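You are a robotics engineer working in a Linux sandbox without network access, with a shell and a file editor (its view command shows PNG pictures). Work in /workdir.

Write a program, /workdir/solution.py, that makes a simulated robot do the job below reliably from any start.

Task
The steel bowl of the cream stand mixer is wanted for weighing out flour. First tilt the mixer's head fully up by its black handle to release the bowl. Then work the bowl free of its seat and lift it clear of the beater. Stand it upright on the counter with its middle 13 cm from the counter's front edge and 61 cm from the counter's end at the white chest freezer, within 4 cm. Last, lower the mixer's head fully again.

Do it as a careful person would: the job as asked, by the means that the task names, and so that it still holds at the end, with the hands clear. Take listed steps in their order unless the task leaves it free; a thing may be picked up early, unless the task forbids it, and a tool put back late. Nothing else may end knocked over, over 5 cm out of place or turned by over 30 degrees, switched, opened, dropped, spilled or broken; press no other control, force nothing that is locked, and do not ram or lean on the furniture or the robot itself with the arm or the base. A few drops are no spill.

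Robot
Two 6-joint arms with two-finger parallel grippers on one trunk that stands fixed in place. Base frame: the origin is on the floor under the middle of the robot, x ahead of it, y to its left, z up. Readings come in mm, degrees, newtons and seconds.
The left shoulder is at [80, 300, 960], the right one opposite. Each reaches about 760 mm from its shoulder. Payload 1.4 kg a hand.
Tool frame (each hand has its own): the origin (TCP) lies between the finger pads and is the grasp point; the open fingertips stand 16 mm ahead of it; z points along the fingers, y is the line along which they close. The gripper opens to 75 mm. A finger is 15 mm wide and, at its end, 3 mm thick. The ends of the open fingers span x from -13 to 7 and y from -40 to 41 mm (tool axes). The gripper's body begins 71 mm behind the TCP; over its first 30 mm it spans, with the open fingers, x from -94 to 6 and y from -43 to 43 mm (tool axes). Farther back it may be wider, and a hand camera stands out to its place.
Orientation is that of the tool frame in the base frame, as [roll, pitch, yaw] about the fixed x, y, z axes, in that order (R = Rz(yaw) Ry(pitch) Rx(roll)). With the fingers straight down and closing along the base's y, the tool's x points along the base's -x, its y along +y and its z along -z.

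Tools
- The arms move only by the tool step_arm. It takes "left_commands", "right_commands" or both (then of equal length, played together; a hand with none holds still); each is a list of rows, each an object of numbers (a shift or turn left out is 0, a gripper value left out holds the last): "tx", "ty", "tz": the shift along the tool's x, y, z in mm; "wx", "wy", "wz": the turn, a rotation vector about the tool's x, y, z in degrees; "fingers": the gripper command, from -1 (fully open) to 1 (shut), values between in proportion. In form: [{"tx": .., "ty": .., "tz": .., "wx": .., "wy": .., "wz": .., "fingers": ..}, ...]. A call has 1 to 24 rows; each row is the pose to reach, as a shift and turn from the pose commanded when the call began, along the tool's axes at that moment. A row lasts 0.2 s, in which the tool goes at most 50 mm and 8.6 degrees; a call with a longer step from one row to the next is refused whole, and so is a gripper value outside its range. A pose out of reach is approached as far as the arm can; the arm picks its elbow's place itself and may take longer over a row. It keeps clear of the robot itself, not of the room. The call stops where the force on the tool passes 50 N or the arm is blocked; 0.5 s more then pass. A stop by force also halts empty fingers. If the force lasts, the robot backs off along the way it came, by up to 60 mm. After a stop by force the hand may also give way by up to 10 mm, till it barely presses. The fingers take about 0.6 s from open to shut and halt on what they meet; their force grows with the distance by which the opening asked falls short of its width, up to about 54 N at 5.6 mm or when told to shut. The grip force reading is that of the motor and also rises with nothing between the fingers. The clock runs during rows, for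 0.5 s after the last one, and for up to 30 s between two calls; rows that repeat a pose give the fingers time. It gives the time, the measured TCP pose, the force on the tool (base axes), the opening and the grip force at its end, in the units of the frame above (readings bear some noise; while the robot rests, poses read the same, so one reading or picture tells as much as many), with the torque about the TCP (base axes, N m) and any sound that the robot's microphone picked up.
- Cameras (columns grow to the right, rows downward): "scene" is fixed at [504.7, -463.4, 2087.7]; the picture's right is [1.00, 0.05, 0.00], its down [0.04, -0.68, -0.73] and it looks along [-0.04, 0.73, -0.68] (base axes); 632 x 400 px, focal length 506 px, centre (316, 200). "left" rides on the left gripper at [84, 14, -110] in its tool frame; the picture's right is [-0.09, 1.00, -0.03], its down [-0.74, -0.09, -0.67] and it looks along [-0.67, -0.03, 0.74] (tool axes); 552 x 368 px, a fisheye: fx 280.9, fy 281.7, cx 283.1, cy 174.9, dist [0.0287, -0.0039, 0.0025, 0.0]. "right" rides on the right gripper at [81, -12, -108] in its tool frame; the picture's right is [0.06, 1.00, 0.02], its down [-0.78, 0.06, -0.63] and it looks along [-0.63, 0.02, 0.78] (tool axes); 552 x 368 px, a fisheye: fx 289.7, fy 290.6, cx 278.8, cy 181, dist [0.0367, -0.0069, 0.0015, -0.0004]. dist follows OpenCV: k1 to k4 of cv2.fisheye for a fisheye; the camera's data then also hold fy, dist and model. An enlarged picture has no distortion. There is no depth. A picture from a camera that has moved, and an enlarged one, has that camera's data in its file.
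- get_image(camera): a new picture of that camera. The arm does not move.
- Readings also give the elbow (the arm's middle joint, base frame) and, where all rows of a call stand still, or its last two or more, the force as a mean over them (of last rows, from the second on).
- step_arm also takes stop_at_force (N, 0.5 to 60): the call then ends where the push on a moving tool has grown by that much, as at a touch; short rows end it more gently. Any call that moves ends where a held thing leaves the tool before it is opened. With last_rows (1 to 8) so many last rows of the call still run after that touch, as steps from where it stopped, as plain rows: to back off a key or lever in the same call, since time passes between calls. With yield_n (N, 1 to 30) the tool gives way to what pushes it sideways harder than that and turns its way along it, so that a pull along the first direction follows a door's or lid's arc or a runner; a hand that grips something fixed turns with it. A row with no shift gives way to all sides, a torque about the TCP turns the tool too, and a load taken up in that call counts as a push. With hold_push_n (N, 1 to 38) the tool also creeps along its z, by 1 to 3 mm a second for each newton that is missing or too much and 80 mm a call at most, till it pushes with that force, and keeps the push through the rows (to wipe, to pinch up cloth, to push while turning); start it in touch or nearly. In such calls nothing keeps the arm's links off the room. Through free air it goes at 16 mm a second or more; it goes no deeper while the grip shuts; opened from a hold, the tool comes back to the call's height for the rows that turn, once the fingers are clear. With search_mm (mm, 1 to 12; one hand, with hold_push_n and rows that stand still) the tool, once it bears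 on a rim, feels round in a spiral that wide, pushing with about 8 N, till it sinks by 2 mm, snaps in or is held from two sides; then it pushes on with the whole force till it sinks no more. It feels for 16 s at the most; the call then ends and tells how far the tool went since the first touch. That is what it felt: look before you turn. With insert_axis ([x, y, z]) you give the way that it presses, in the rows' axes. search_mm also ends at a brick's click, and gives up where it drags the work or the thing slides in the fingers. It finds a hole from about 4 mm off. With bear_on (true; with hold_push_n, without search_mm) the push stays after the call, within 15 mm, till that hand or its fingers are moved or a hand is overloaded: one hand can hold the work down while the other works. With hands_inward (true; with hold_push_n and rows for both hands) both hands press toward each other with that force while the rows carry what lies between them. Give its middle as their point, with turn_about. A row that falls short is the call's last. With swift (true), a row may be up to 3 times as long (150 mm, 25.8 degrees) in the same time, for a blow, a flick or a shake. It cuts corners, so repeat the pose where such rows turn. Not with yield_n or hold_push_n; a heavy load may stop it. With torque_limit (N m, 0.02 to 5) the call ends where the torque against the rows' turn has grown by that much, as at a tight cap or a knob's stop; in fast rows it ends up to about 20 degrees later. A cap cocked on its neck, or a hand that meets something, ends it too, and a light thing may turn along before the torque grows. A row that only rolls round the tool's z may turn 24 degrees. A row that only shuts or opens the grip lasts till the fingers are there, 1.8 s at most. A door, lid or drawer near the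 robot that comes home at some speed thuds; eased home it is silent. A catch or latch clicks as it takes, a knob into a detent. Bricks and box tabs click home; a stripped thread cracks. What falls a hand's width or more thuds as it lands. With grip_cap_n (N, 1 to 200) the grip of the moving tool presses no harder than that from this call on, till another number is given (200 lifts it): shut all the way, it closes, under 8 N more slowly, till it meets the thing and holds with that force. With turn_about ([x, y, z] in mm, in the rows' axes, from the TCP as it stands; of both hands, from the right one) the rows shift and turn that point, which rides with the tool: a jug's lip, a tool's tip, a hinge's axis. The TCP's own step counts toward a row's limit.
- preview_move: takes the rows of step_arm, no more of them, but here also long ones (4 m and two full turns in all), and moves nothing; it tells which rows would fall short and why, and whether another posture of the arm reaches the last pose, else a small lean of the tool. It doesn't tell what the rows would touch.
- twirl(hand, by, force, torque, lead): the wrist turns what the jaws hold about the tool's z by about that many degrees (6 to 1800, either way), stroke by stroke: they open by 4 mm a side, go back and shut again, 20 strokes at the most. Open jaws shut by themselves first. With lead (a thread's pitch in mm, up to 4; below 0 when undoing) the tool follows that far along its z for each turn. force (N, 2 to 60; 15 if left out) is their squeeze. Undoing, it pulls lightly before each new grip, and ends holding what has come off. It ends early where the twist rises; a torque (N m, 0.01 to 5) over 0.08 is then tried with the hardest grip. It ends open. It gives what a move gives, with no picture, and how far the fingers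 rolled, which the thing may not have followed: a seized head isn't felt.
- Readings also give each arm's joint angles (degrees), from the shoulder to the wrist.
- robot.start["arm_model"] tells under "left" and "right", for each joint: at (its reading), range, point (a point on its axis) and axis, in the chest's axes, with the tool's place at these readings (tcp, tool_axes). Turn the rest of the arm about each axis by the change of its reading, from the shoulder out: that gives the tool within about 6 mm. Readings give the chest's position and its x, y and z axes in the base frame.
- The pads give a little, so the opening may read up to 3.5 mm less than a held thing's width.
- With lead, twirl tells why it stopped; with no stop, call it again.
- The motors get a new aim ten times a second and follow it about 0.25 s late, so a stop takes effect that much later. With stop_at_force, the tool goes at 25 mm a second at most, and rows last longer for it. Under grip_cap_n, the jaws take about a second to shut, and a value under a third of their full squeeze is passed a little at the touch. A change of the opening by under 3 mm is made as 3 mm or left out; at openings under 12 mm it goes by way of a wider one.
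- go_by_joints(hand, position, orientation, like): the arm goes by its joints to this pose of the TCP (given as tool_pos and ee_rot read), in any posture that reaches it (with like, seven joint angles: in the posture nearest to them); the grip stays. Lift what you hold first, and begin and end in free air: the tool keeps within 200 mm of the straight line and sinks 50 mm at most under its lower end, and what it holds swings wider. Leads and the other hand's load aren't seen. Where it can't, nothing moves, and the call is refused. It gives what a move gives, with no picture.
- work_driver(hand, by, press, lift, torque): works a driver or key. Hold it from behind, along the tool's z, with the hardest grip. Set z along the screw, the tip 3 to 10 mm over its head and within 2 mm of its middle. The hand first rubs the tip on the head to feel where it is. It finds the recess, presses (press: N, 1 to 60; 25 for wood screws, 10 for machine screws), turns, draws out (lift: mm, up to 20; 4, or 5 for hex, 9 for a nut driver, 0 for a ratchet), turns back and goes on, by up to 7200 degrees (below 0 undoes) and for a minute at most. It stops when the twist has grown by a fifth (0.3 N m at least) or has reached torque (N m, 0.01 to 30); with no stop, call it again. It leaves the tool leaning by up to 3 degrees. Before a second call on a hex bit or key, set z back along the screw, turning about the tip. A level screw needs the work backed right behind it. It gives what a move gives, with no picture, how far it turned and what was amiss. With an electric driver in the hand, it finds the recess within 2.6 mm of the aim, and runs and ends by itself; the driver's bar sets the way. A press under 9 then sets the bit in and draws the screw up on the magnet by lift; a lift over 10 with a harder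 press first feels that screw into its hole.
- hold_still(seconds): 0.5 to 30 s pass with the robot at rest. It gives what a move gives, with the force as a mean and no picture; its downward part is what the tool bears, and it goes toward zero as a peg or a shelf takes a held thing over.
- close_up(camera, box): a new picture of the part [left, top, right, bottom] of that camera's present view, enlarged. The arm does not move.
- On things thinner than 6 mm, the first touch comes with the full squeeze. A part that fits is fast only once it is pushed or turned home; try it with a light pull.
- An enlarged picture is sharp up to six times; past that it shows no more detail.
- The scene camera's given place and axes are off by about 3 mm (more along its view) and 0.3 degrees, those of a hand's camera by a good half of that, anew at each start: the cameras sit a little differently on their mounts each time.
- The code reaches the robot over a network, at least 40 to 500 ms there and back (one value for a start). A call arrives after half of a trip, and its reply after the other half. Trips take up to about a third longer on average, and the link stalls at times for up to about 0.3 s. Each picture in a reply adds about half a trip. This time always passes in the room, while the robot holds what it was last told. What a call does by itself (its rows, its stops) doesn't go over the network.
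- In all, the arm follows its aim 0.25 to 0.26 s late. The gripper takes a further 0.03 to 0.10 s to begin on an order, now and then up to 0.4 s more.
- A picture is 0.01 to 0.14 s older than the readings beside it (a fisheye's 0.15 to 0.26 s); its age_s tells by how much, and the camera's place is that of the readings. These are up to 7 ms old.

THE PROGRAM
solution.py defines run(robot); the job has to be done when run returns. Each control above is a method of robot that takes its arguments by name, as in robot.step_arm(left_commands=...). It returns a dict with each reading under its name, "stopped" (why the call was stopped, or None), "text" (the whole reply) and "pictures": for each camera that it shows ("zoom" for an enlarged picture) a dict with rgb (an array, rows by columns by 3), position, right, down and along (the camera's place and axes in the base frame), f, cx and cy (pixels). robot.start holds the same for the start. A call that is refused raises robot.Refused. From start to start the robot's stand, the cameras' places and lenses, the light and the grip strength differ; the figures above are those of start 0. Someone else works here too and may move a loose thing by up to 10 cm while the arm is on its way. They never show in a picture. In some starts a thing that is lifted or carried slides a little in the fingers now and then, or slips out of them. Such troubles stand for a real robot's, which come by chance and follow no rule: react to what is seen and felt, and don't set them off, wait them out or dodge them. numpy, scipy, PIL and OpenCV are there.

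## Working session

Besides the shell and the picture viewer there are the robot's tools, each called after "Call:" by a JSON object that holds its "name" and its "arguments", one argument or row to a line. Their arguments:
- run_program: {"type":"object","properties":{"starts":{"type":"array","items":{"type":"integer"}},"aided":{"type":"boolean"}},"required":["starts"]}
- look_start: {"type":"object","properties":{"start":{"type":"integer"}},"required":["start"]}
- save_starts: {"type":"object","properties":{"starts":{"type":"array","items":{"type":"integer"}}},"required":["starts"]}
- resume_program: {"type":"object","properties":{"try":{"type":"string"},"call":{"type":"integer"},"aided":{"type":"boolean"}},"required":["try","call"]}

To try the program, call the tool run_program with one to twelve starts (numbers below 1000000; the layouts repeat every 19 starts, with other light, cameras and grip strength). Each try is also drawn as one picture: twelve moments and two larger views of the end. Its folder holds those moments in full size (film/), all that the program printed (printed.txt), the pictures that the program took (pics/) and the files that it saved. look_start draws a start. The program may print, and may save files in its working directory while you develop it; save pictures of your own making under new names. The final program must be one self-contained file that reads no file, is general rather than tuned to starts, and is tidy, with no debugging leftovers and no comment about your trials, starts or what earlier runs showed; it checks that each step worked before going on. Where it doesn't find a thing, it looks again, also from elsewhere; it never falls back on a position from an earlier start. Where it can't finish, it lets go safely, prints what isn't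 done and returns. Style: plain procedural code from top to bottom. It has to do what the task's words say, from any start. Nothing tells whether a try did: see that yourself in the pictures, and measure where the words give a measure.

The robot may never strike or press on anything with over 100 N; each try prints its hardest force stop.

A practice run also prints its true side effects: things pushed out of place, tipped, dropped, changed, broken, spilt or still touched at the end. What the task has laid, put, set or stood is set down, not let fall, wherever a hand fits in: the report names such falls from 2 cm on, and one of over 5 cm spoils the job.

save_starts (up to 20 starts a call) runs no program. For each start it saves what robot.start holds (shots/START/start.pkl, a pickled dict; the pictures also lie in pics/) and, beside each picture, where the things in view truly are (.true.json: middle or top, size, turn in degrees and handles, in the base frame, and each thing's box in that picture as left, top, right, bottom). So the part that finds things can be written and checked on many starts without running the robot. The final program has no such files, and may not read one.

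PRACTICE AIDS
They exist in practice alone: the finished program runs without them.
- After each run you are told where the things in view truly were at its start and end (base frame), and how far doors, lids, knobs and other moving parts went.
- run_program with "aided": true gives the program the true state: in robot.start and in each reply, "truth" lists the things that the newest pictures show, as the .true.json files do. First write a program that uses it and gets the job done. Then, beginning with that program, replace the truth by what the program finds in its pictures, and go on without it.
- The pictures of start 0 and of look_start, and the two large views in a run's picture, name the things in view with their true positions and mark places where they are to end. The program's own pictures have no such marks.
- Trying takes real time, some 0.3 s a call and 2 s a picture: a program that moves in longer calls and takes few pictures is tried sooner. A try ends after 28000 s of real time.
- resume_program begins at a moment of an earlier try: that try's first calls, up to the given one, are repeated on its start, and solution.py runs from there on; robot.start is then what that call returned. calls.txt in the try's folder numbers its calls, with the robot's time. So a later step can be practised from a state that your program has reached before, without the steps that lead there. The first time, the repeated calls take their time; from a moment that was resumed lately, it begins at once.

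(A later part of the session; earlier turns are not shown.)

View /workdir/dev/sheet0.png

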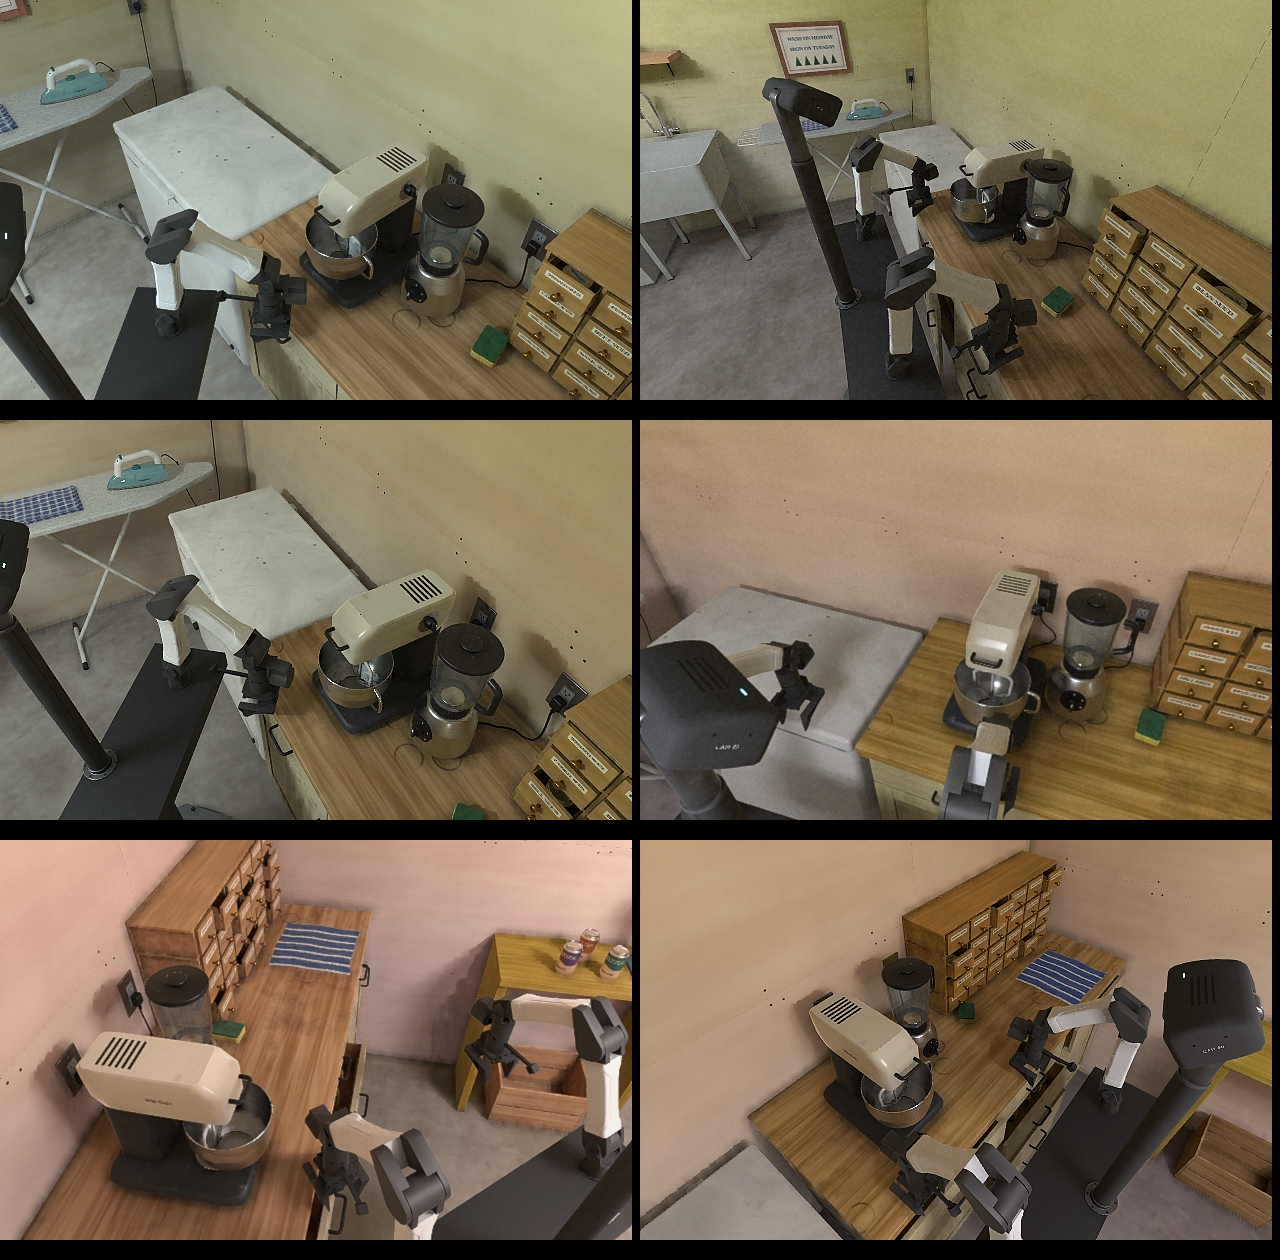

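View /workdir/dev/sheet6.png

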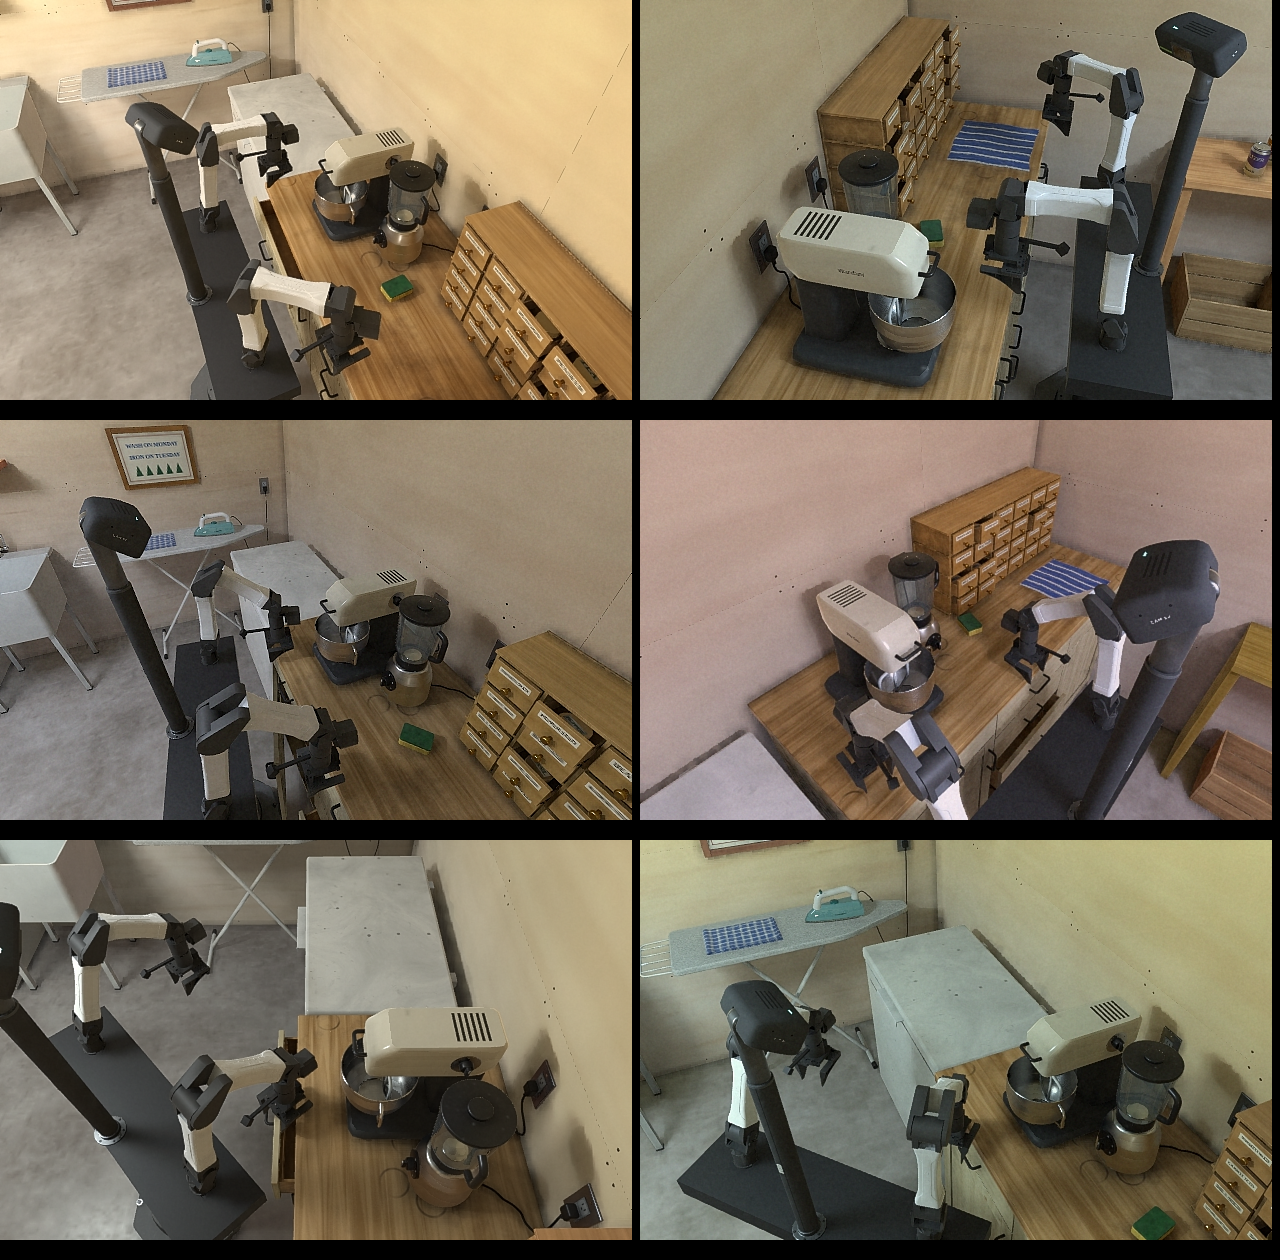

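View /workdir/dev/sheet12.png

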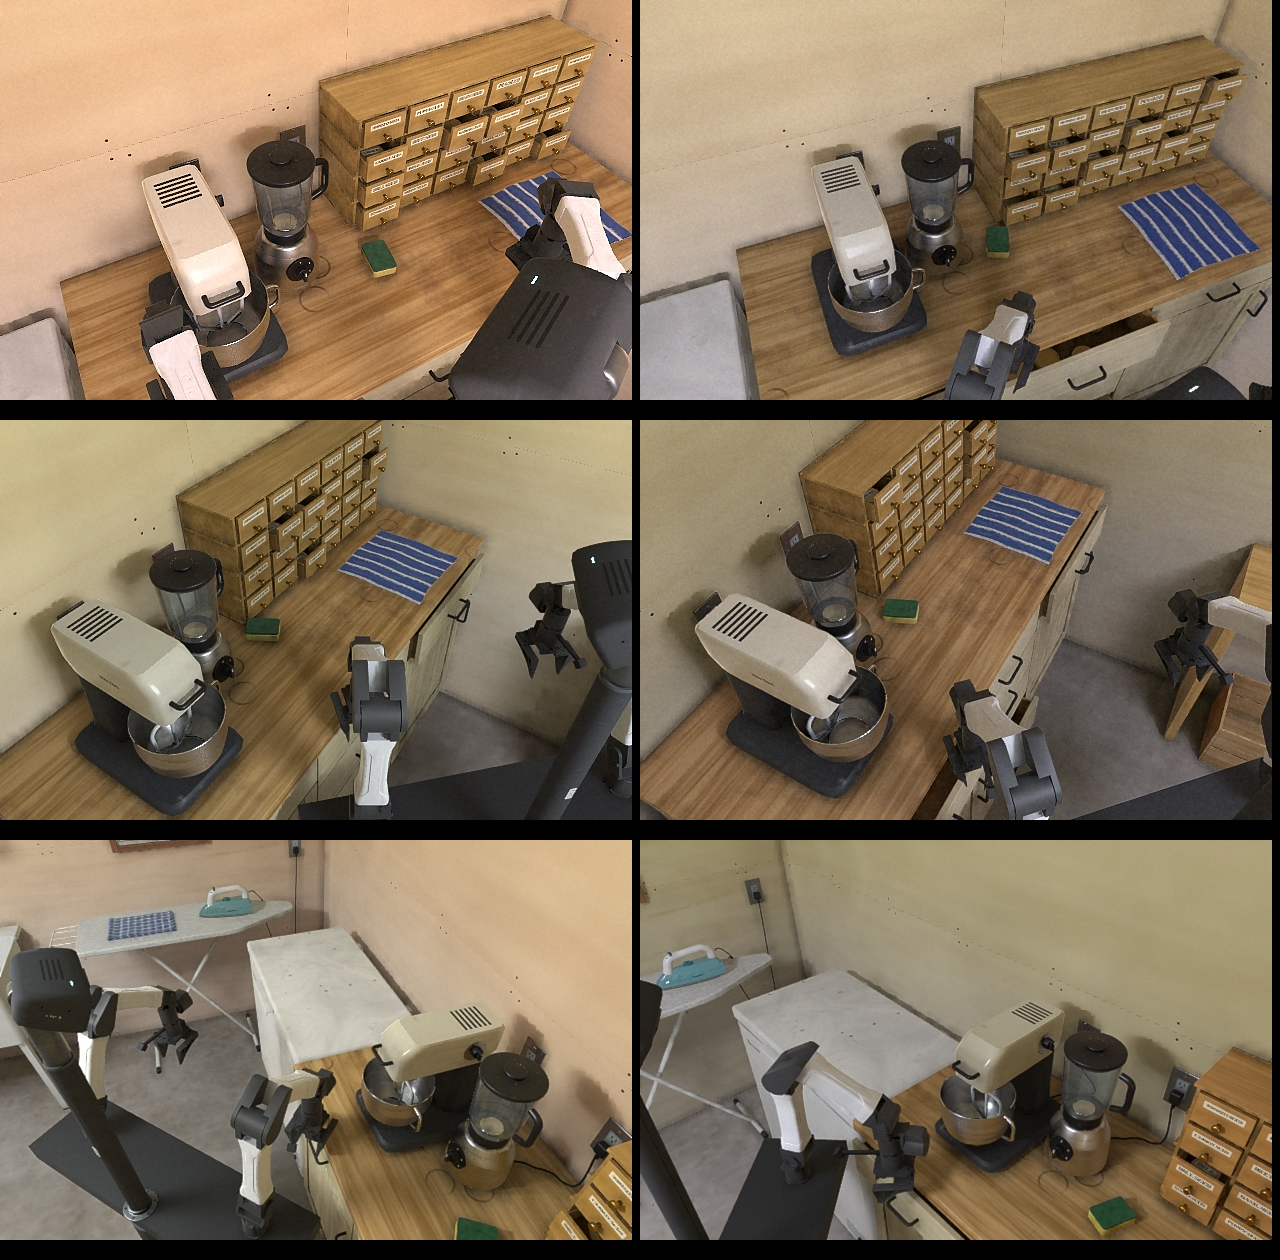

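View /workdir/dev/sheet18.png

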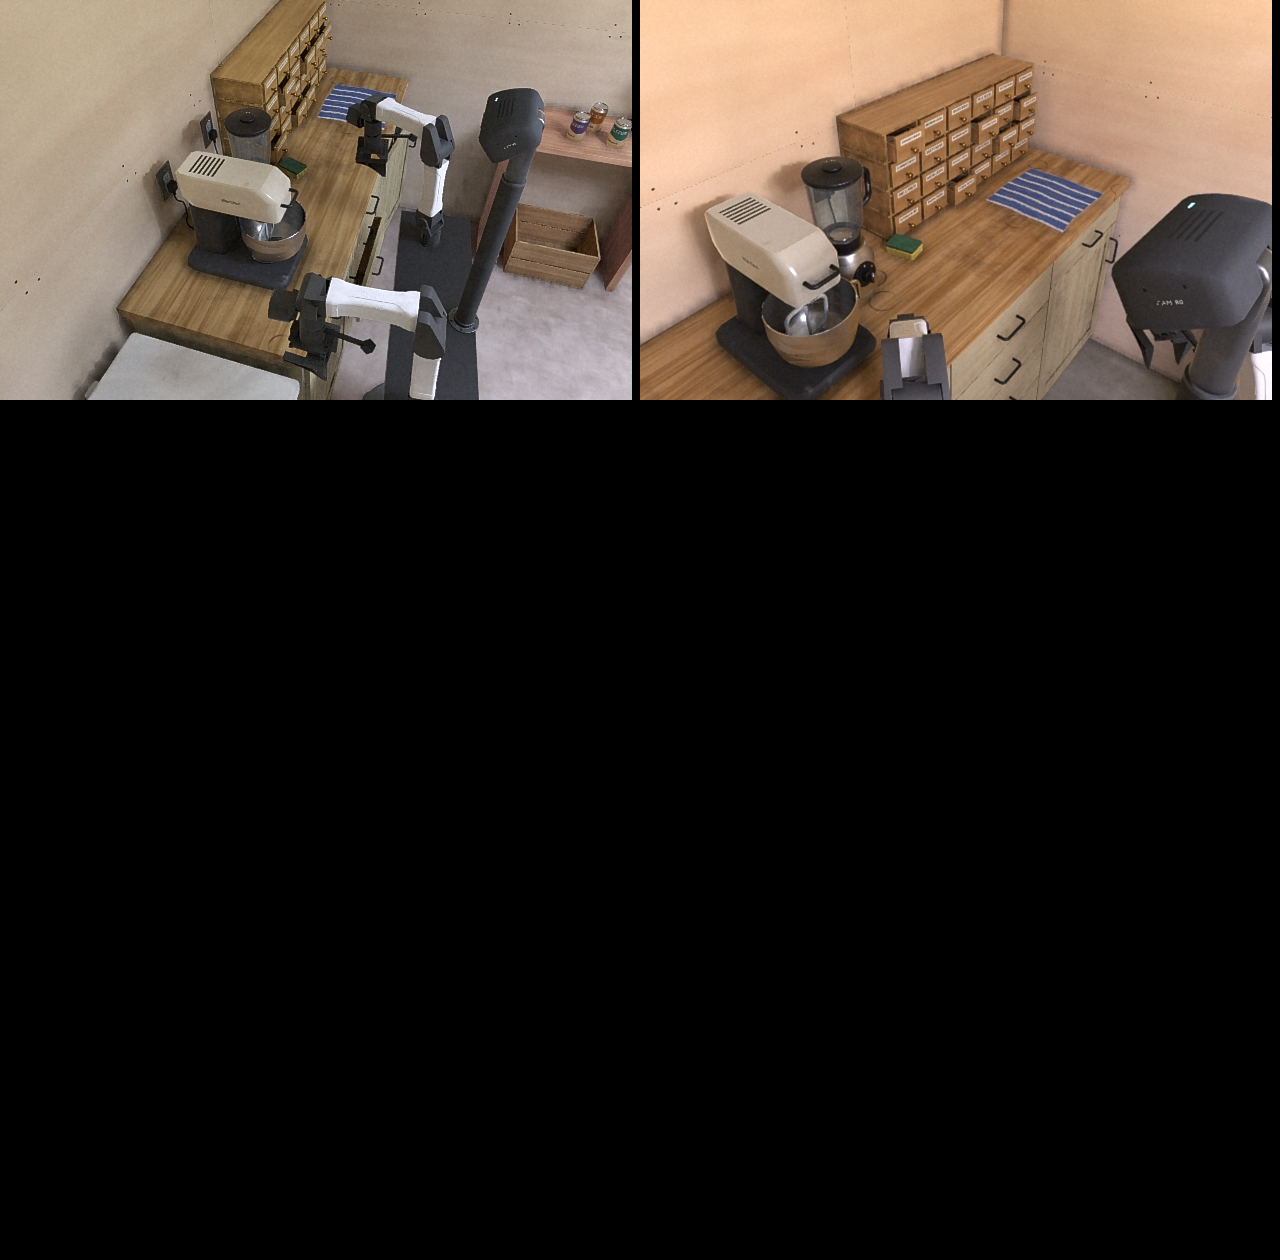

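```bash
cd /workdir; cat > solution.py <<'E'
import numpy as np, pickle, os
def run(robot):
    s=robot.start
    print(os.getcwd(), [m for m in dir(robot) if not m.startswith('_')])
    print(s.get('truth'))
    th={t['name']:t for t in s['truth']} if isinstance(s['truth'],list) else None
    c=s['pictures']['scene']
    P=np.array(th['stand mixer head']['centre'])-[0,0,100]-c['position']
    z=P@c['along']; u=c['cx']+c['f']*(P@c['right'])/z; v=c['cy']+c['f']*(P@c['down'])/z
    out=[s]
    r=c['f']*290/z
    a=robot.close_up(camera='scene',box=[int(u-r),int(v-r),int(u+r),int(v+r)])
    print(a['text']); print({k:(v if k!='rgb' else v.shape) for k,v in a['pictures']['zoom'].items()})
    out.append(a)
    for Q,rr in ((th['stand mixer head']['handles'][0],100),(th['mixer bowl']['centre'],160)):
        P=np.array(Q)-c['position']
        z=P@c['along']; u=c['cx']+c['f']*(P@c['right'])/z; v=c['cy']+c['f']*(P@c['down'])/z
        r=c['f']*rr/z
        a=robot.close_up(camera='scene',box=[int(u-r),int(v-r),int(u+r),int(v+r)])
        print({k:(v if k!='rgb' else v.shape) for k,v in a['pictures']['zoom'].items()})
        out.append(a)
    pickle.dump(out,open('out.pkl','wb'))
E
```

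```text
(no output)
```

Call:
{"name": "run_program", "arguments": {
  "starts": [0,19],
  "aided": true
}}

```text
start 0: the program ran to its end; ended at 2 s after 3 calls; force stops 0; side effects: none; picture: runs/002_start0/film.png
truly, at the start (base frame, mm): stand mixer head middle [607.0, 562.0, 1168.0], turned to -0.0 degrees (shut 0.0, open 50.0); mixer bowl middle [538.0, 478.0, 998.0], turned -50.0 degrees; pantry counter top [751.0, 58.0, 882.0], turned -48.0 degrees; flour drawer middle [509.0, 515.0, 746.0], slid to 0.0 (shut 0.0, open 407.0); stand mixer beater middle [547.0, 507.0, 1014.0], turned to 0.0 degrees (shut 0.0, open 180.0); blender speed dial middle [722.0, 369.0, 967.0], turned to 0.0 degrees (shut 0.0, open 120.0); stand mixer middle [599.0, 554.0, 994.0], turned -48.0 degrees
truly, at the end (base frame, mm): stand mixer head middle [607.0, 562.0, 1168.0], turned to -0.0 degrees (shut 0.0, open 50.0); mixer bowl middle [538.0, 478.0, 998.0], turned -50.0 degrees; pantry counter top [751.0, 58.0, 882.0], turned -48.0 degrees; flour drawer middle [509.0, 515.0, 746.0], slid to 0.0 (shut 0.0, open 407.0); stand mixer beater middle [547.0, 507.0, 1014.0], turned to 0.0 degrees (shut 0.0, open 180.0); blender speed dial middle [722.0, 369.0, 967.0], turned to 0.0 degrees (shut 0.0, open 120.0); stand mixer middle [599.0, 554.0, 994.0], turned -48.0 degrees
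truly, parts that move: stand mixer head turns from 0 (shut) to 50 (open) degrees: -0 at the start, -0 to -0 on the way, -0 at the end; flour drawer slides from 0 (shut) to 407 (open) mm: 0 at the start, 0 to 0 on the way, 0 at the end; stand mixer beater turns from 0 (shut) to 180 (open) degrees: 0 at the start, 0 to 0 on the way, 0 at the end; blender speed dial turns from 0 (shut) to 120 (open) degrees: 0 at the start, 0 to 0 on the way, 0 at the end
/workdir/runs/002_start0 ['Refused', 'start']
[{'name': 'stand mixer head', 'centre': [607.0, 562.0, 1168.0], 'handles': [[476.0, 443.0, 1170.0]], 'moves': 'turns', 'axis': [-0.67, 0.74, 0.0], 'pivot': [699.0, 645.0, 1114.0], 'now': -0.0, 'shut_open': [0.0, 50.0]}, {'name': 'mixer bowl', 'centre': [538.0, 478.0, 998.0], 'size': [237.0, 200.0, 150.0], 'yaw': -50.0, 'tilt': 0, 'foot_top_z': [923.0, 1073.0], 'handles': [[609.0, 392.0, 1023.0]]}, {'name': 'pantry counter', 'top': [751.0, 58.0, 882.0], 'size': [1440.0, 140.0], 'yaw': -48.0}, {'name': 'flour drawer', 'centre': [509.0, 515.0, 746.0], 'handles': [[331.0, 355.0, 768.0]], 'moves': 'slides', 'axis': [-0.74, -0.67, 0.0], 'now': 0.0, 'shut_open': [0.0, 407.0]}, {'name': 'stand mixer beater', 'centre': [547.0, 507.0, 1014.0], 'moves': 'turns', 'axis': [0.0, 0.0, 1.0], 'pivot': [547.0, 507.0, 1070.0], 'now': 0.0, 'shut_open': [0.0, 180.0]}, {'name': 'blender speed dial', 'centre': [722.0, 369.0, 967.0], 'handles': [[723.0, 370.0, 967.0]], 'moves': 'turns', 'axis': [0.74, 0.67, -0.06], 'pivot': [731.0, 377.0, 966.0], 'now': 0.0, 'shut_open': [0.0, 120.0]}, {'name': 'stand mixer', 'centre': [599.0, 554.0, 994.0], 'size': [254.0, 350.0, 224.0], 'yaw': -48.0, 'tilt': 0, 'foot_top_z': [882.0, 1106.0]}]
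1.97 times; it has an f, cx and cy of its own
{'position': array([ 504.7, -463.4, 2087.7]), 'right': array([0.9987, 0.0515, 0.    ]), 'down': array([ 0.0351, -0.6808, -0.7316]), 'along': array([-0.0377,  0.7306, -0.6817]), 'f': 996.9, 'cx': 209.6, 'cy': 165.5, 'age_s': 0.083, 'rgb': (400, 632, 3)}
{'position': array([ 504.7, -463.4, 2087.7]), 'right': array([0.9987, 0.0515, 0.    ]), 'down': array([ 0.0351, -0.6808, -0.7316]), 'along': array([-0.0377,  0.7306, -0.6817]), 'f': 2561.6, 'cx': 283.1, 'cy': 96.2, 'age_s': 0.089, 'rgb': (400, 632, 3)}
{'position': array([ 504.7, -463.4, 2087.7]), 'right': array([0.9987, 0.0515, 0.    ]), 'down': array([ 0.0351, -0.6808, -0.7316]), 'along': array([-0.0377,  0.7306, -0.6817]), 'f': 1790.9, 'cx': 215.1, 'cy': 3.5, 'age_s': 0.084, 'rgb': (400, 632, 3)}

start 19: the program crashed; ended at 0 s after 1 calls; force stops 0; side effects: none; picture: runs/002_start19/film.png
truly, at the start (base frame, mm): stand mixer head middle [607.0, 562.0, 1168.0], turned to -0.0 degrees (shut 0.0, open 50.0); mixer bowl middle [538.0, 478.0, 998.0], turned -50.0 degrees; pantry counter top [751.0, 58.0, 882.0], turned -48.0 degrees; flour drawer middle [509.0, 515.0, 746.0], slid to 0.0 (shut 0.0, open 407.0); stand mixer beater middle [547.0, 507.0, 1014.0], turned to 0.0 degrees (shut 0.0, open 180.0); blender speed dial middle [722.0, 369.0, 967.0], turned to 0.0 degrees (shut 0.0, open 120.0); stand mixer middle [599.0, 554.0, 994.0], turned -48.0 degrees
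truly, at the end (base frame, mm): stand mixer head middle [607.0, 562.0, 1168.0], turned to -0.0 degrees (shut 0.0, open 50.0); mixer bowl middle [538.0, 478.0, 998.0], turned -50.0 degrees; pantry counter top [751.0, 58.0, 882.0], turned -48.0 degrees; flour drawer middle [509.0, 515.0, 746.0], slid to 0.0 (shut 0.0, open 407.0); stand mixer beater middle [547.0, 507.0, 1014.0], turned to 0.0 degrees (shut 0.0, open 180.0); blender speed dial middle [722.0, 369.0, 967.0], turned to 0.0 degrees (shut 0.0, open 120.0); stand mixer middle [599.0, 554.0, 994.0], turned -48.0 degrees
truly, parts that move: stand mixer head turns from 0 (shut) to 50 (open) degrees: -0 at the start, -0 to -0 on the way, -0 at the end; flour drawer slides from 0 (shut) to 407 (open) mm: 0 at the start, 0 to 0 on the way, 0 at the end; stand mixer beater turns from 0 (shut) to 180 (open) degrees: 0 at the start, 0 to 0 on the way, 0 at the end; blender speed dial turns from 0 (shut) to 120 (open) degrees: 0 at the start, 0 to 0 on the way, 0 at the end
/workdir/runs/002_start19 ['Refused', 'start']
[{'name': 'stand mixer head', 'centre': [607.0, 562.0, 1168.0], 'handles': [[476.0, 443.0, 1170.0]], 'moves': 'turns', 'axis': [-0.67, 0.74, 0.0], 'pivot': [699.0, 645.0, 1114.0], 'now': -0.0, 'shut_open': [0.0, 50.0]}, {'name': 'mixer bowl', 'centre': [538.0, 478.0, 998.0], 'size': [237.0, 200.0, 150.0], 'yaw': -50.0, 'tilt': 0, 'foot_top_z': [923.0, 1073.0], 'handles': [[609.0, 392.0, 1023.0]]}, {'name': 'pantry counter', 'top': [751.0, 58.0, 882.0], 'size': [1440.0, 140.0], 'yaw': -48.0}, {'name': 'flour drawer', 'centre': [509.0, 515.0, 746.0], 'handles': [[331.0, 355.0, 768.0]], 'moves': 'slides', 'axis': [-0.74, -0.67, 0.0], 'now': 0.0, 'shut_open': [0.0, 407.0]}, {'name': 'stand mixer beater',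 'centre': [547.0, 507.0, 1014.0], 'moves': 'turns', 'axis': [0.0, 0.0, 1.0], 'pivot': [547.0, 507.0, 1070.0], 'now': 0.0, 'shut_open': [0.0, 180.0]}, {'name': 'blender speed dial', 'centre': [722.0, 369.0, 967.0], 'handles': [[723.0, 370.0, 967.0]], 'moves': 'turns', 'axis': [0.74, 0.67, -0.06], 'pivot': [731.0, 377.0, 966.0], 'now': 0.0, 'shut_open': [0.0, 120.0]}, {'name': 'stand mixer', 'centre': [599.0, 554.0, 994.0], 'size': [254.0, 350.0, 224.0], 'yaw': -48.0, 'tilt': 0, 'foot_top_z': [882.0, 1106.0]}]
Traceback (most recent call last):
  File "solution.py", line 12, in run
    a=robot.close_up(camera='scene',box=[int(u-r),int(v-r),int(u+r),int(v+r)])
Refused: 409 is not a number from 0 to 400
```

```bash
cd /workdir; ls -R runs | head -40; cat runs/002_start0/calls.txt; cat > dev/tile.py <<'E'
import sys
from PIL import Image
out=sys.argv[1]; cols=int(sys.argv[2]); ims=[Image.open(p).convert('RGB') for p in sys.argv[3:]]
w=max(i.width for i in ims); h=max(i.height for i in ims)
W=Image.new('RGB',(w*cols,h*((len(ims)+cols-1)//cols)))
for i,im in enumerate(ims): W.paste(im,((i%cols)*w,(i//cols)*h))
W.save(out)
E
python3 dev/tile.py dev/t.png 2 runs/002_start0/pics/*zoom*.png
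```

```text
runs:
002_start0
002_start19

runs/002_start0:
calls.txt
film
film.png
out.pkl
pics
printed.txt
solution.py

runs/002_start0/film:
00_0s.png
01_0s.png
02_0s.png
03_0s.png
04_0s.png
05_0s.png
06_2s.png
07_2s.png
08_2s.png
09_2s.png
10_2s.png
11_2s.png

runs/002_start0/pics:
000_left.json
000_left.png
000_right.json
000_right.png
000_scene.json
000_scene.png
001_zoom.json
001_zoom.png
002_zoom.json
002_zoom.png
003_zoom.json
003_zoom.png
1 0.2 s close_up
2 0.9 s close_up
3 1.5 s close_up
```

View /workdir/dev/t.png

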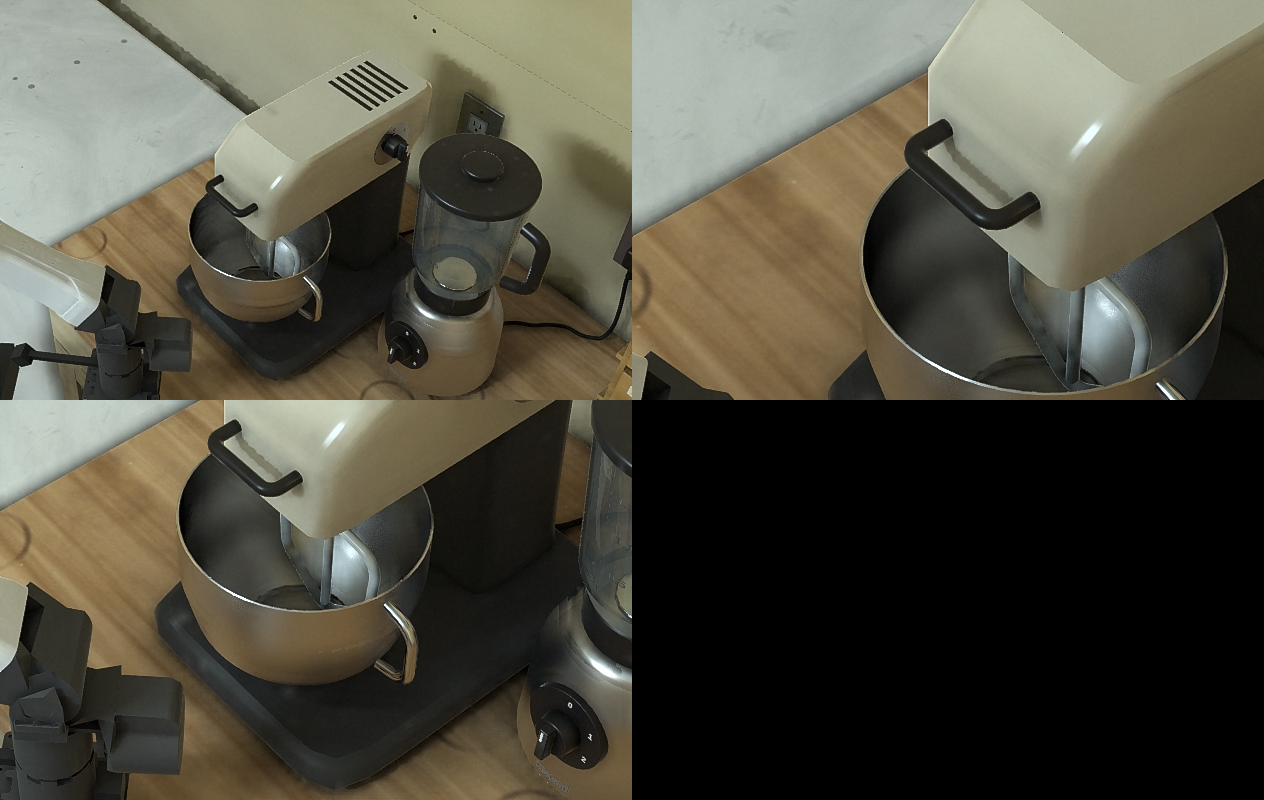

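```bash
cd /workdir
cat > dev/kin.py <<'E'
import numpy as np, pickle, json
from scipy.spatial.transform import Rotation as Rot
def fk(model,q,chest=np.array([0,0,960.])):
    R=np.eye(3); t=np.zeros(3); pts=[]
    for a,p,ax,qq in zip(model['at'],model['point'],model['axis'],q):
        p=np.array(p); pts.append(R@p+t+chest)
        r=Rot.from_rotvec(np.array(ax)*np.radians(qq-a)).as_matrix()
        t=t+R@(p-r@p); R=R@r
    return R@np.array(model['tcp'])+t+chest, R@np.array(model['tool_axes']).T, np.array(pts)
if __name__=='__main__':
    np.set_printoptions(precision=2,suppress=True)
    for s in (0,6):
        d=pickle.load(open(f'shots/{s}/start.pkl','rb'))
        for h in('left','right'):
            m=d['arm_model'][h]
            print(Rot.from_euler('xyz',d[h+'_ee_rot'],degrees=True).as_matrix().round(4).tolist(), m['tool_axes'])
            p,R,pts=fk(m,[0,0,0,90,0,90,0]); print(s,h,p,R.tolist().__repr__()[:0],R.round(3).tolist(),pts.round(1).tolist())
E
python3 dev/kin.py
```

```text
[[-0.9999, 0.0105, 0.0052], [0.0105, 0.9999, -0.0053], [-0.0052, -0.0052, -1.0]] [[-0.9999, 0.0099, -0.0052], [0.0099, 0.9999, -0.0046], [0.0051, -0.0046, -1.0]]
0 left [ 565.27  299.96 1240.07]  [[0.0, 0.0, 1.0], [0.0, 1.0, 0.0], [-1.0, 0.0, 0.0]] [[60.0, 300.0, 919.1], [80.0, 300.0, 960.0], [80.0, 300.0, 960.0], [80.0, 300.0, 1224.0], [325.0, 300.0, 1284.0], [399.0, 300.0, 1323.5], [434.3, 300.0, 1284.0]]
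[[-1.0, -0.007, 0.0001], [-0.007, 0.9999, -0.0087], [0.0, -0.0087, -1.0]] [[-1.0, -0.0074, 0.0008], [-0.0074, 0.9999, -0.0087], [-0.0007, -0.0087, -1.0]]
0 right [ 565.3  -299.99 1240.07]  [[0.0, 0.0, 1.0], [-0.0, 1.0, -0.0], [-1.0, -0.0, 0.0]] [[60.0, -300.0, 919.1], [80.0, -300.0, 960.0], [80.0, -300.0, 960.0], [79.9, -299.9, 1224.0], [325.0, -300.0, 1284.1], [399.0, -300.0, 1323.6], [434.3, -300.0, 1284.1]]
[[-0.9999, 0.0001, 0.0157], [-0.0, 1.0, -0.0052], [-0.0157, -0.0052, -0.9999]] [[-0.9999, -0.0001, -0.0162], [0.0, 1.0, -0.0059], [0.0162, -0.0059, -0.9999]]
6 left [ 565.34  300.   1239.95]  [[-0.0, 0.0, 1.0], [-0.0, 1.0, -0.0], [-1.0, -0.0, -0.0]] [[60.0, 300.0, 919.1], [80.0, 300.0, 960.0], [80.0, 300.0, 960.0], [80.0, 300.0, 1224.0], [325.0, 299.9, 1284.0], [399.0, 300.0, 1323.5], [434.3, 300.0, 1283.9]]
[[-0.9999, 0.0087, -0.0088], [0.0087, 1.0, -0.0034], [0.0087, -0.0035, -1.0]] [[-0.9999, 0.009, 0.0083], [0.0089, 1.0, -0.0033], [-0.0084, -0.0032, -1.0]]
6 right [ 565.29 -300.06 1239.97]  [[0.0, 0.0, 1.0], [0.0, 1.0, -0.0], [-1.0, -0.0, 0.0]] [[60.0, -300.0, 919.1], [80.0, -300.0, 960.0], [80.0, -300.0, 960.0], [80.0, -300.0, 1224.0], [325.0, -300.0, 1284.0], [399.0, -300.0, 1323.5], [434.3, -300.1, 1284.0]]
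```

```bash
cd /workdir; cat >> dev/kin.py <<'E'
R0=np.array([[0,0,1.],[0,1,0],[-1,0,0]])
LO=np.array([-148,-88,2,-88,2,-118.]); HI=np.array([173,118,175,88,178,118.])
def ik(hand,p,R):
    s=1 if hand=='left' else -1
    p=np.asarray(p,float); W=p-R@np.array([44,0,166.3])
    d=W-np.array([60,300*s,960.])
    a1=np.arctan2(d[...,1],d[...,0]); r=np.hypot(d[...,0],d[...,1])-20
    e1=np.stack([np.cos(a1),np.sin(a1),0*a1],-1); e2=np.stack([-np.sin(a1),np.cos(a1),0*a1],-1)
    z=R[...,:,2]
    a5=np.arcsin(np.clip((z*e2).sum(-1),-1,1)); phi=np.arctan2(-z[...,2],(z*e1).sum(-1))
    up=e1*np.sin(phi)[...,None]+np.array([0,0,1.])*np.cos(phi)[...,None]
    a6=np.arctan2((R[...,:,1]*up).sum(-1),-(R[...,:,0]*up).sum(-1))
    x=r-74*np.cos(phi); h=d[...,2]+74*np.sin(phi); D=np.hypot(x,h); L1=264; L2=np.hypot(245,60)
    Dc=np.clip(D,20,L1+L2-1e-6)
    el=np.arctan2(h,x)+np.arccos((L1**2+Dc**2-L2**2)/(2*L1*Dc))
    fo=el-np.arccos((Dc**2-L1**2-L2**2)/(2*L1*L2))
    q2=np.pi/2-el; q3=el-fo+np.arctan2(60,245); q4=phi-q2-q3+np.pi/2
    q=np.degrees(np.stack([-s*a1,q2,q3,q4,np.pi/2+s*a5,-s*a6],-1))
    marg=np.minimum(np.minimum(q-LO,HI-q).min(-1),(L1+L2-D))
    return q,marg
def rx(a): return Rot.from_euler('x',a,degrees=True).as_matrix()
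def ry(a): return Rot.from_euler('y',a,degrees=True).as_matrix()
def rz(a): return Rot.from_euler('z',a,degrees=True).as_matrix()
def layout(s):
    if s%19==13: return np.array([480,690,885.]),-45.
    th={t['name']:t for t in json.load(open(f'/workdir/shots/{s%19}/pics/000_scene.true.json'))['things']}
    h=th['stand mixer head']; a=np.array(h['handles'][0]); b=np.array(h['pivot'])
    yaw=np.degrees(np.arctan2(*(b-a)[1::-1]))-90
    o=((a-rz(yaw)@[0,-166,288])+(b-rz(yaw)@[0,135,232]))/2
    return o,yaw
E
cat > dev/reach.py <<'E'
from kin import *
d=pickle.load(open('/workdir/shots/0/start.pkl','rb'))
for h in('left','right'):
    q=[20,10,0,100,30,60,70]; p,R,_=fk(d['arm_model'][h],q); print(ik(h,p,R))
for s in range(19):
    o,yaw=layout(s); M=rz(yaw)
    for hand in('left','right'):
      for roll in (1,-1):
        B=np.array([[roll,0,0],[0,0,-roll],[0,1,0]],float).T
        out=[]
        for psi in(-30,-15,0,15,30):
            rr=[]
            for th in(0,50):
                p=o+M@(np.array([0,135,232])+rx(-th)@[0,-301,56])
                pit=np.arange(-40,91,5)
                R=np.array([M@rx(-a)@rz(psi)@B for a in pit])
                q,m=ik(hand,p,R); ok=pit[m>6]
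                rr.append(f'{ok.min()}..{ok.max()}' if len(ok) else '-')
            if '-' not in rr: out.append(f'{psi}:'+'/'.join(rr))
        if out: print(s,o.round(),round(yaw),hand[0],roll,' '.join(out))
E
cd dev; python3 reach.py
```

```text
(array([19.99731161, 10.00398003, 99.98012109, 30.01273986, 59.99598239,
       69.98937008]), np.float64(48.01062991606409))
(array([ 20.00242023,   9.9862071 , 100.01270032,  29.99102007,
        59.99983692,  69.99832591]), np.float64(48.00167408730617))
0 [599. 554. 882.] -48 l 1 -30:-30..65/-40..-15 -15:-25..60/-40..-10 0:-25..55/-40..-5 15:-20..25/-40..-10 30:-10..10/-40..-15
0 [599. 554. 882.] -48 l -1 -30:-30..60/-40..-5 -15:-25..55/-40..-10 0:-20..50/-40..-15
1 [630. 175. 879.] -90 l 1 -30:-30..60/-40..-15 -15:-25..60/-40..-5 0:-25..55/-40..-5 15:-20..50/-40..-5 30:-15..15/-40..-10
1 [630. 175. 879.] -90 l -1 -30:-25..60/-40..-5 -15:-25..55/-40..-5 0:-20..50/-40..-10 15:-20..45/-40..-20
2 [661. 380. 875.] -51 l 1 -30:-30..35/-40..-10 -15:-25..25/-40..-10 0:-15..15/-40..-10 15:-10..5/-40..-15
2 [661. 380. 875.] -51 l -1 -30:-25..60/-40..-10 -15:-15..45/-30..-15
3 [ 671. -241.  883.] -94 r 1 0:-25..50/-40..-15 15:-25..55/-40..-10 30:-25..55/-40..-10
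3 [ 671. -241.  883.] -94 r -1 -30:-20..30/-40..-15 -15:-20..50/-40..-10 0:-25..55/-40..-10 15:-25..55/-40..-15
4 [603. 554. 889.] -42 l 1 -30:-35..65/-40..-15 -15:-30..55/-40..-10 0:-20..30/-40..-10 15:-15..15/-40..-15 30:-5..0/-35..-25
4 [603. 554. 889.] -42 l -1 -30:-30..60/-40..-10 -15:-25..50/-40..-15 0:-15..40/-35..-25
5 [643. 156. 878.] -91 l 1 -30:-30..60/-40..-20 -15:-25..60/-40..-10 0:-25..55/-40..-5 15:-20..50/-40..-10 30:-15..15/-40..-15
5 [643. 156. 878.] -91 l -1 -30:-25..60/-40..-5 -15:-25..55/-40..-10 0:-20..50/-40..-15 15:-20..45/-35..-30
6 [643. 121. 879.] -93 l 1 -30:-30..60/-40..-25 -15:-25..60/-40..-10 0:-25..55/-40..-10 15:-20..45/-40..-10 30:-15..15/-40..-15
6 [643. 121. 879.] -93 l -1 -30:-25..60/-40..-10 -15:-25..55/-40..-10 0:-20..50/-40..-15
7 [648. 439. 889.] -91 l 1 0:-25..45/-40..-20 15:-25..50/-40..-15 30:-30..55/-40..-10
7 [648. 439. 889.] -91 l -1 -30:-15..15/-40..-20 -15:-20..40/-40..-10 0:-25..50/-40..-10 15:-30..55/-40..-15 30:-30..60/-40..-25
8 [651. 136. 877.] -83 l 1 -30:-30..65/-40..-20 -15:-25..60/-40..-10 0:-20..30/-40..-10 15:-15..15/-40..-15 30:-5..5/-30..-25
8 [651. 136. 877.] -83 l -1 -30:-30..60/-40..-10 -15:-25..50/-40..-15 0:-20..45/-35..-25
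9 [626. 101. 870.] -88 l 1 -30:-30..70/-40..-10 -15:-25..60/-40..-5 0:-20..35/-40..-5 15:-15..15/-40..-10 30:-5..5/-40..-15
9 [626. 101. 870.] -88 l -1 -30:-25..60/-40..-5 -15:-25..55/-40..-10 0:-20..45/-35..-15
10 [ 624. -511.  888.] -132 r 1 0:-20..45/-35..-25 15:-25..50/-40..-15 30:-30..60/-40..-10
10 [ 624. -511.  888.] -132 r -1 -30:-5..5/-35..-25 -15:-15..15/-40..-15 0:-25..30/-40..-10 15:-30..55/-40..-10 30:-30..65/-40..-20
11 [ 612. -504.  889.] -132 r 1 0:-20..45/-35..-20 15:-25..50/-40..-10 30:-30..60/-40..-10
11 [ 612. -504.  889.] -132 r -1 -30:-5..0/-40..-15 -15:-15..15/-40..-10 0:-25..30/-40..-10 15:-30..60/-40..-10 30:-30..65/-40..-15
12 [616. 180. 877.] -91 l 1 -30:-25..60/-40..-10 -15:-25..60/-40..-5 0:-25..55/-40..0 15:-20..50/-40..0 30:-15..20/-40..-5
12 [616. 180. 877.] -91 l -1 -30:-25..60/-40..0 -15:-25..55/-40..0 0:-20..55/-40..-5 15:-20..45/-40..-15
13 [480. 690. 885.] -45 l 1 -30:-25..55/-40..-20 -15:-25..55/-40..-10 0:-25..55/-40..-5 15:-25..55/-40..-5 30:-20..50/-40..-5
13 [480. 690. 885.] -45 l -1 -30:-25..55/-40..-5 -15:-25..55/-40..-5 0:-25..55/-40..-5 15:-25..50/-40..-10 30:-20..50/-40..-25
14 [363. 726. 888.] -46 l 1 -30:-5..35/-25..-15 -15:-20..45/-40..-5 0:-25..50/-40..0 15:-25..55/-40..0 30:-30..60/-40..5
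14 [363. 726. 888.] -46 l -1 -30:-15..15/-40..0 -15:-25..50/-40..0 0:-25..55/-40..5 15:-30..60/-40..0 30:-30..60/-40..-5
15 [542. 650. 887.] -46 l 1 -30:-30..55/-40..-25 -15:-25..55/-40..-15 0:-25..55/-40..-10 15:-25..50/-40..-10 30:-20..35/-40..-10
15 [542. 650. 887.] -46 l -1 -30:-25..55/-40..-10 -15:-25..55/-40..-10 0:-25..50/-40..-15 15:-20..45/-40..-25
16 [ 598. -536.  889.] -132 r 1 0:-20..45/-40..-15 15:-25..55/-40..-10 30:-30..60/-40..-10
16 [ 598. -536.  889.] -132 r -1 -30:-10..5/-40..-15 -15:-20..20/-40..-10 0:-25..50/-40..-5 15:-30..60/-40..-10 30:-30..65/-40..-15
17 [617. 485. 884.] -46 l 1 -30:-30..60/-40..-10 -15:-25..35/-40..-5 0:-20..20/-40..-5 15:-15..10/-40..-10
17 [617. 485. 884.] -46 l -1 -30:-30..60/-40..-5 -15:-20..50/-40..-10 0:-15..40/-25..-20
18 [ 642. -117.  877.] -96 r 1 0:-15..40/-30..-25 15:-25..50/-40..-15 30:-30..60/-40..-10
18 [ 642. -117.  877.] -96 r -1 -30:-5..-5/-30..-25 -15:-15..10/-40..-15 0:-20..25/-40..-10 15:-25..50/-40..-10 30:-30..65/-40..-15
```

```bash
cd /workdir; cat > solution.py <<'E'
import numpy as np, pickle, os
def zoom(robot,Q,rr):
    c=robot.start['pictures']['scene']
    P=np.array(Q)-c['position']
    z=P@c['along']; u=c['cx']+c['f']*(P@c['right'])/z; v=c['cy']+c['f']*(P@c['down'])/z
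    r=c['f']*rr/z
    return robot.close_up(camera='scene',box=[max(0,u-r),max(0,v-r),min(632,u+r),min(400,v+r)])
def run(robot):
    s=robot.start
    out=[]
    p=np.array(s['left_tool_pos'])+[20,0,120]
    out.append((s,zoom(robot,p,150)))
    r=robot.step_arm(left_commands=[{'wz':-9*i*0.9} for i in range(1,12)])
    print(r['text']); print(r.keys(), r['pictures'].keys())
    out.append((r,zoom(robot,p,150)))
    r=robot.step_arm(left_commands=[{'fingers':0.6}]*3)
    print(r['text'])
    out.append((r,zoom(robot,p,150)))
    r=robot.preview_move(left_commands=[{'tz':-50},{'tz':-300}]); print(r)
    r=robot.hold_still(seconds=0.5); print(r.keys())
    r=robot.get_image(camera='left'); print(r.keys(), r['text'])
    r=robot.close_up(camera='left',box=[138,50,414,234]); print(r['text'],{k:(v if k!='rgb' else v.shape) for k,v in r['pictures']['zoom'].items()})
    pickle.dump(out,open('out.pkl','wb'))
E
```

```text
(no output)
```

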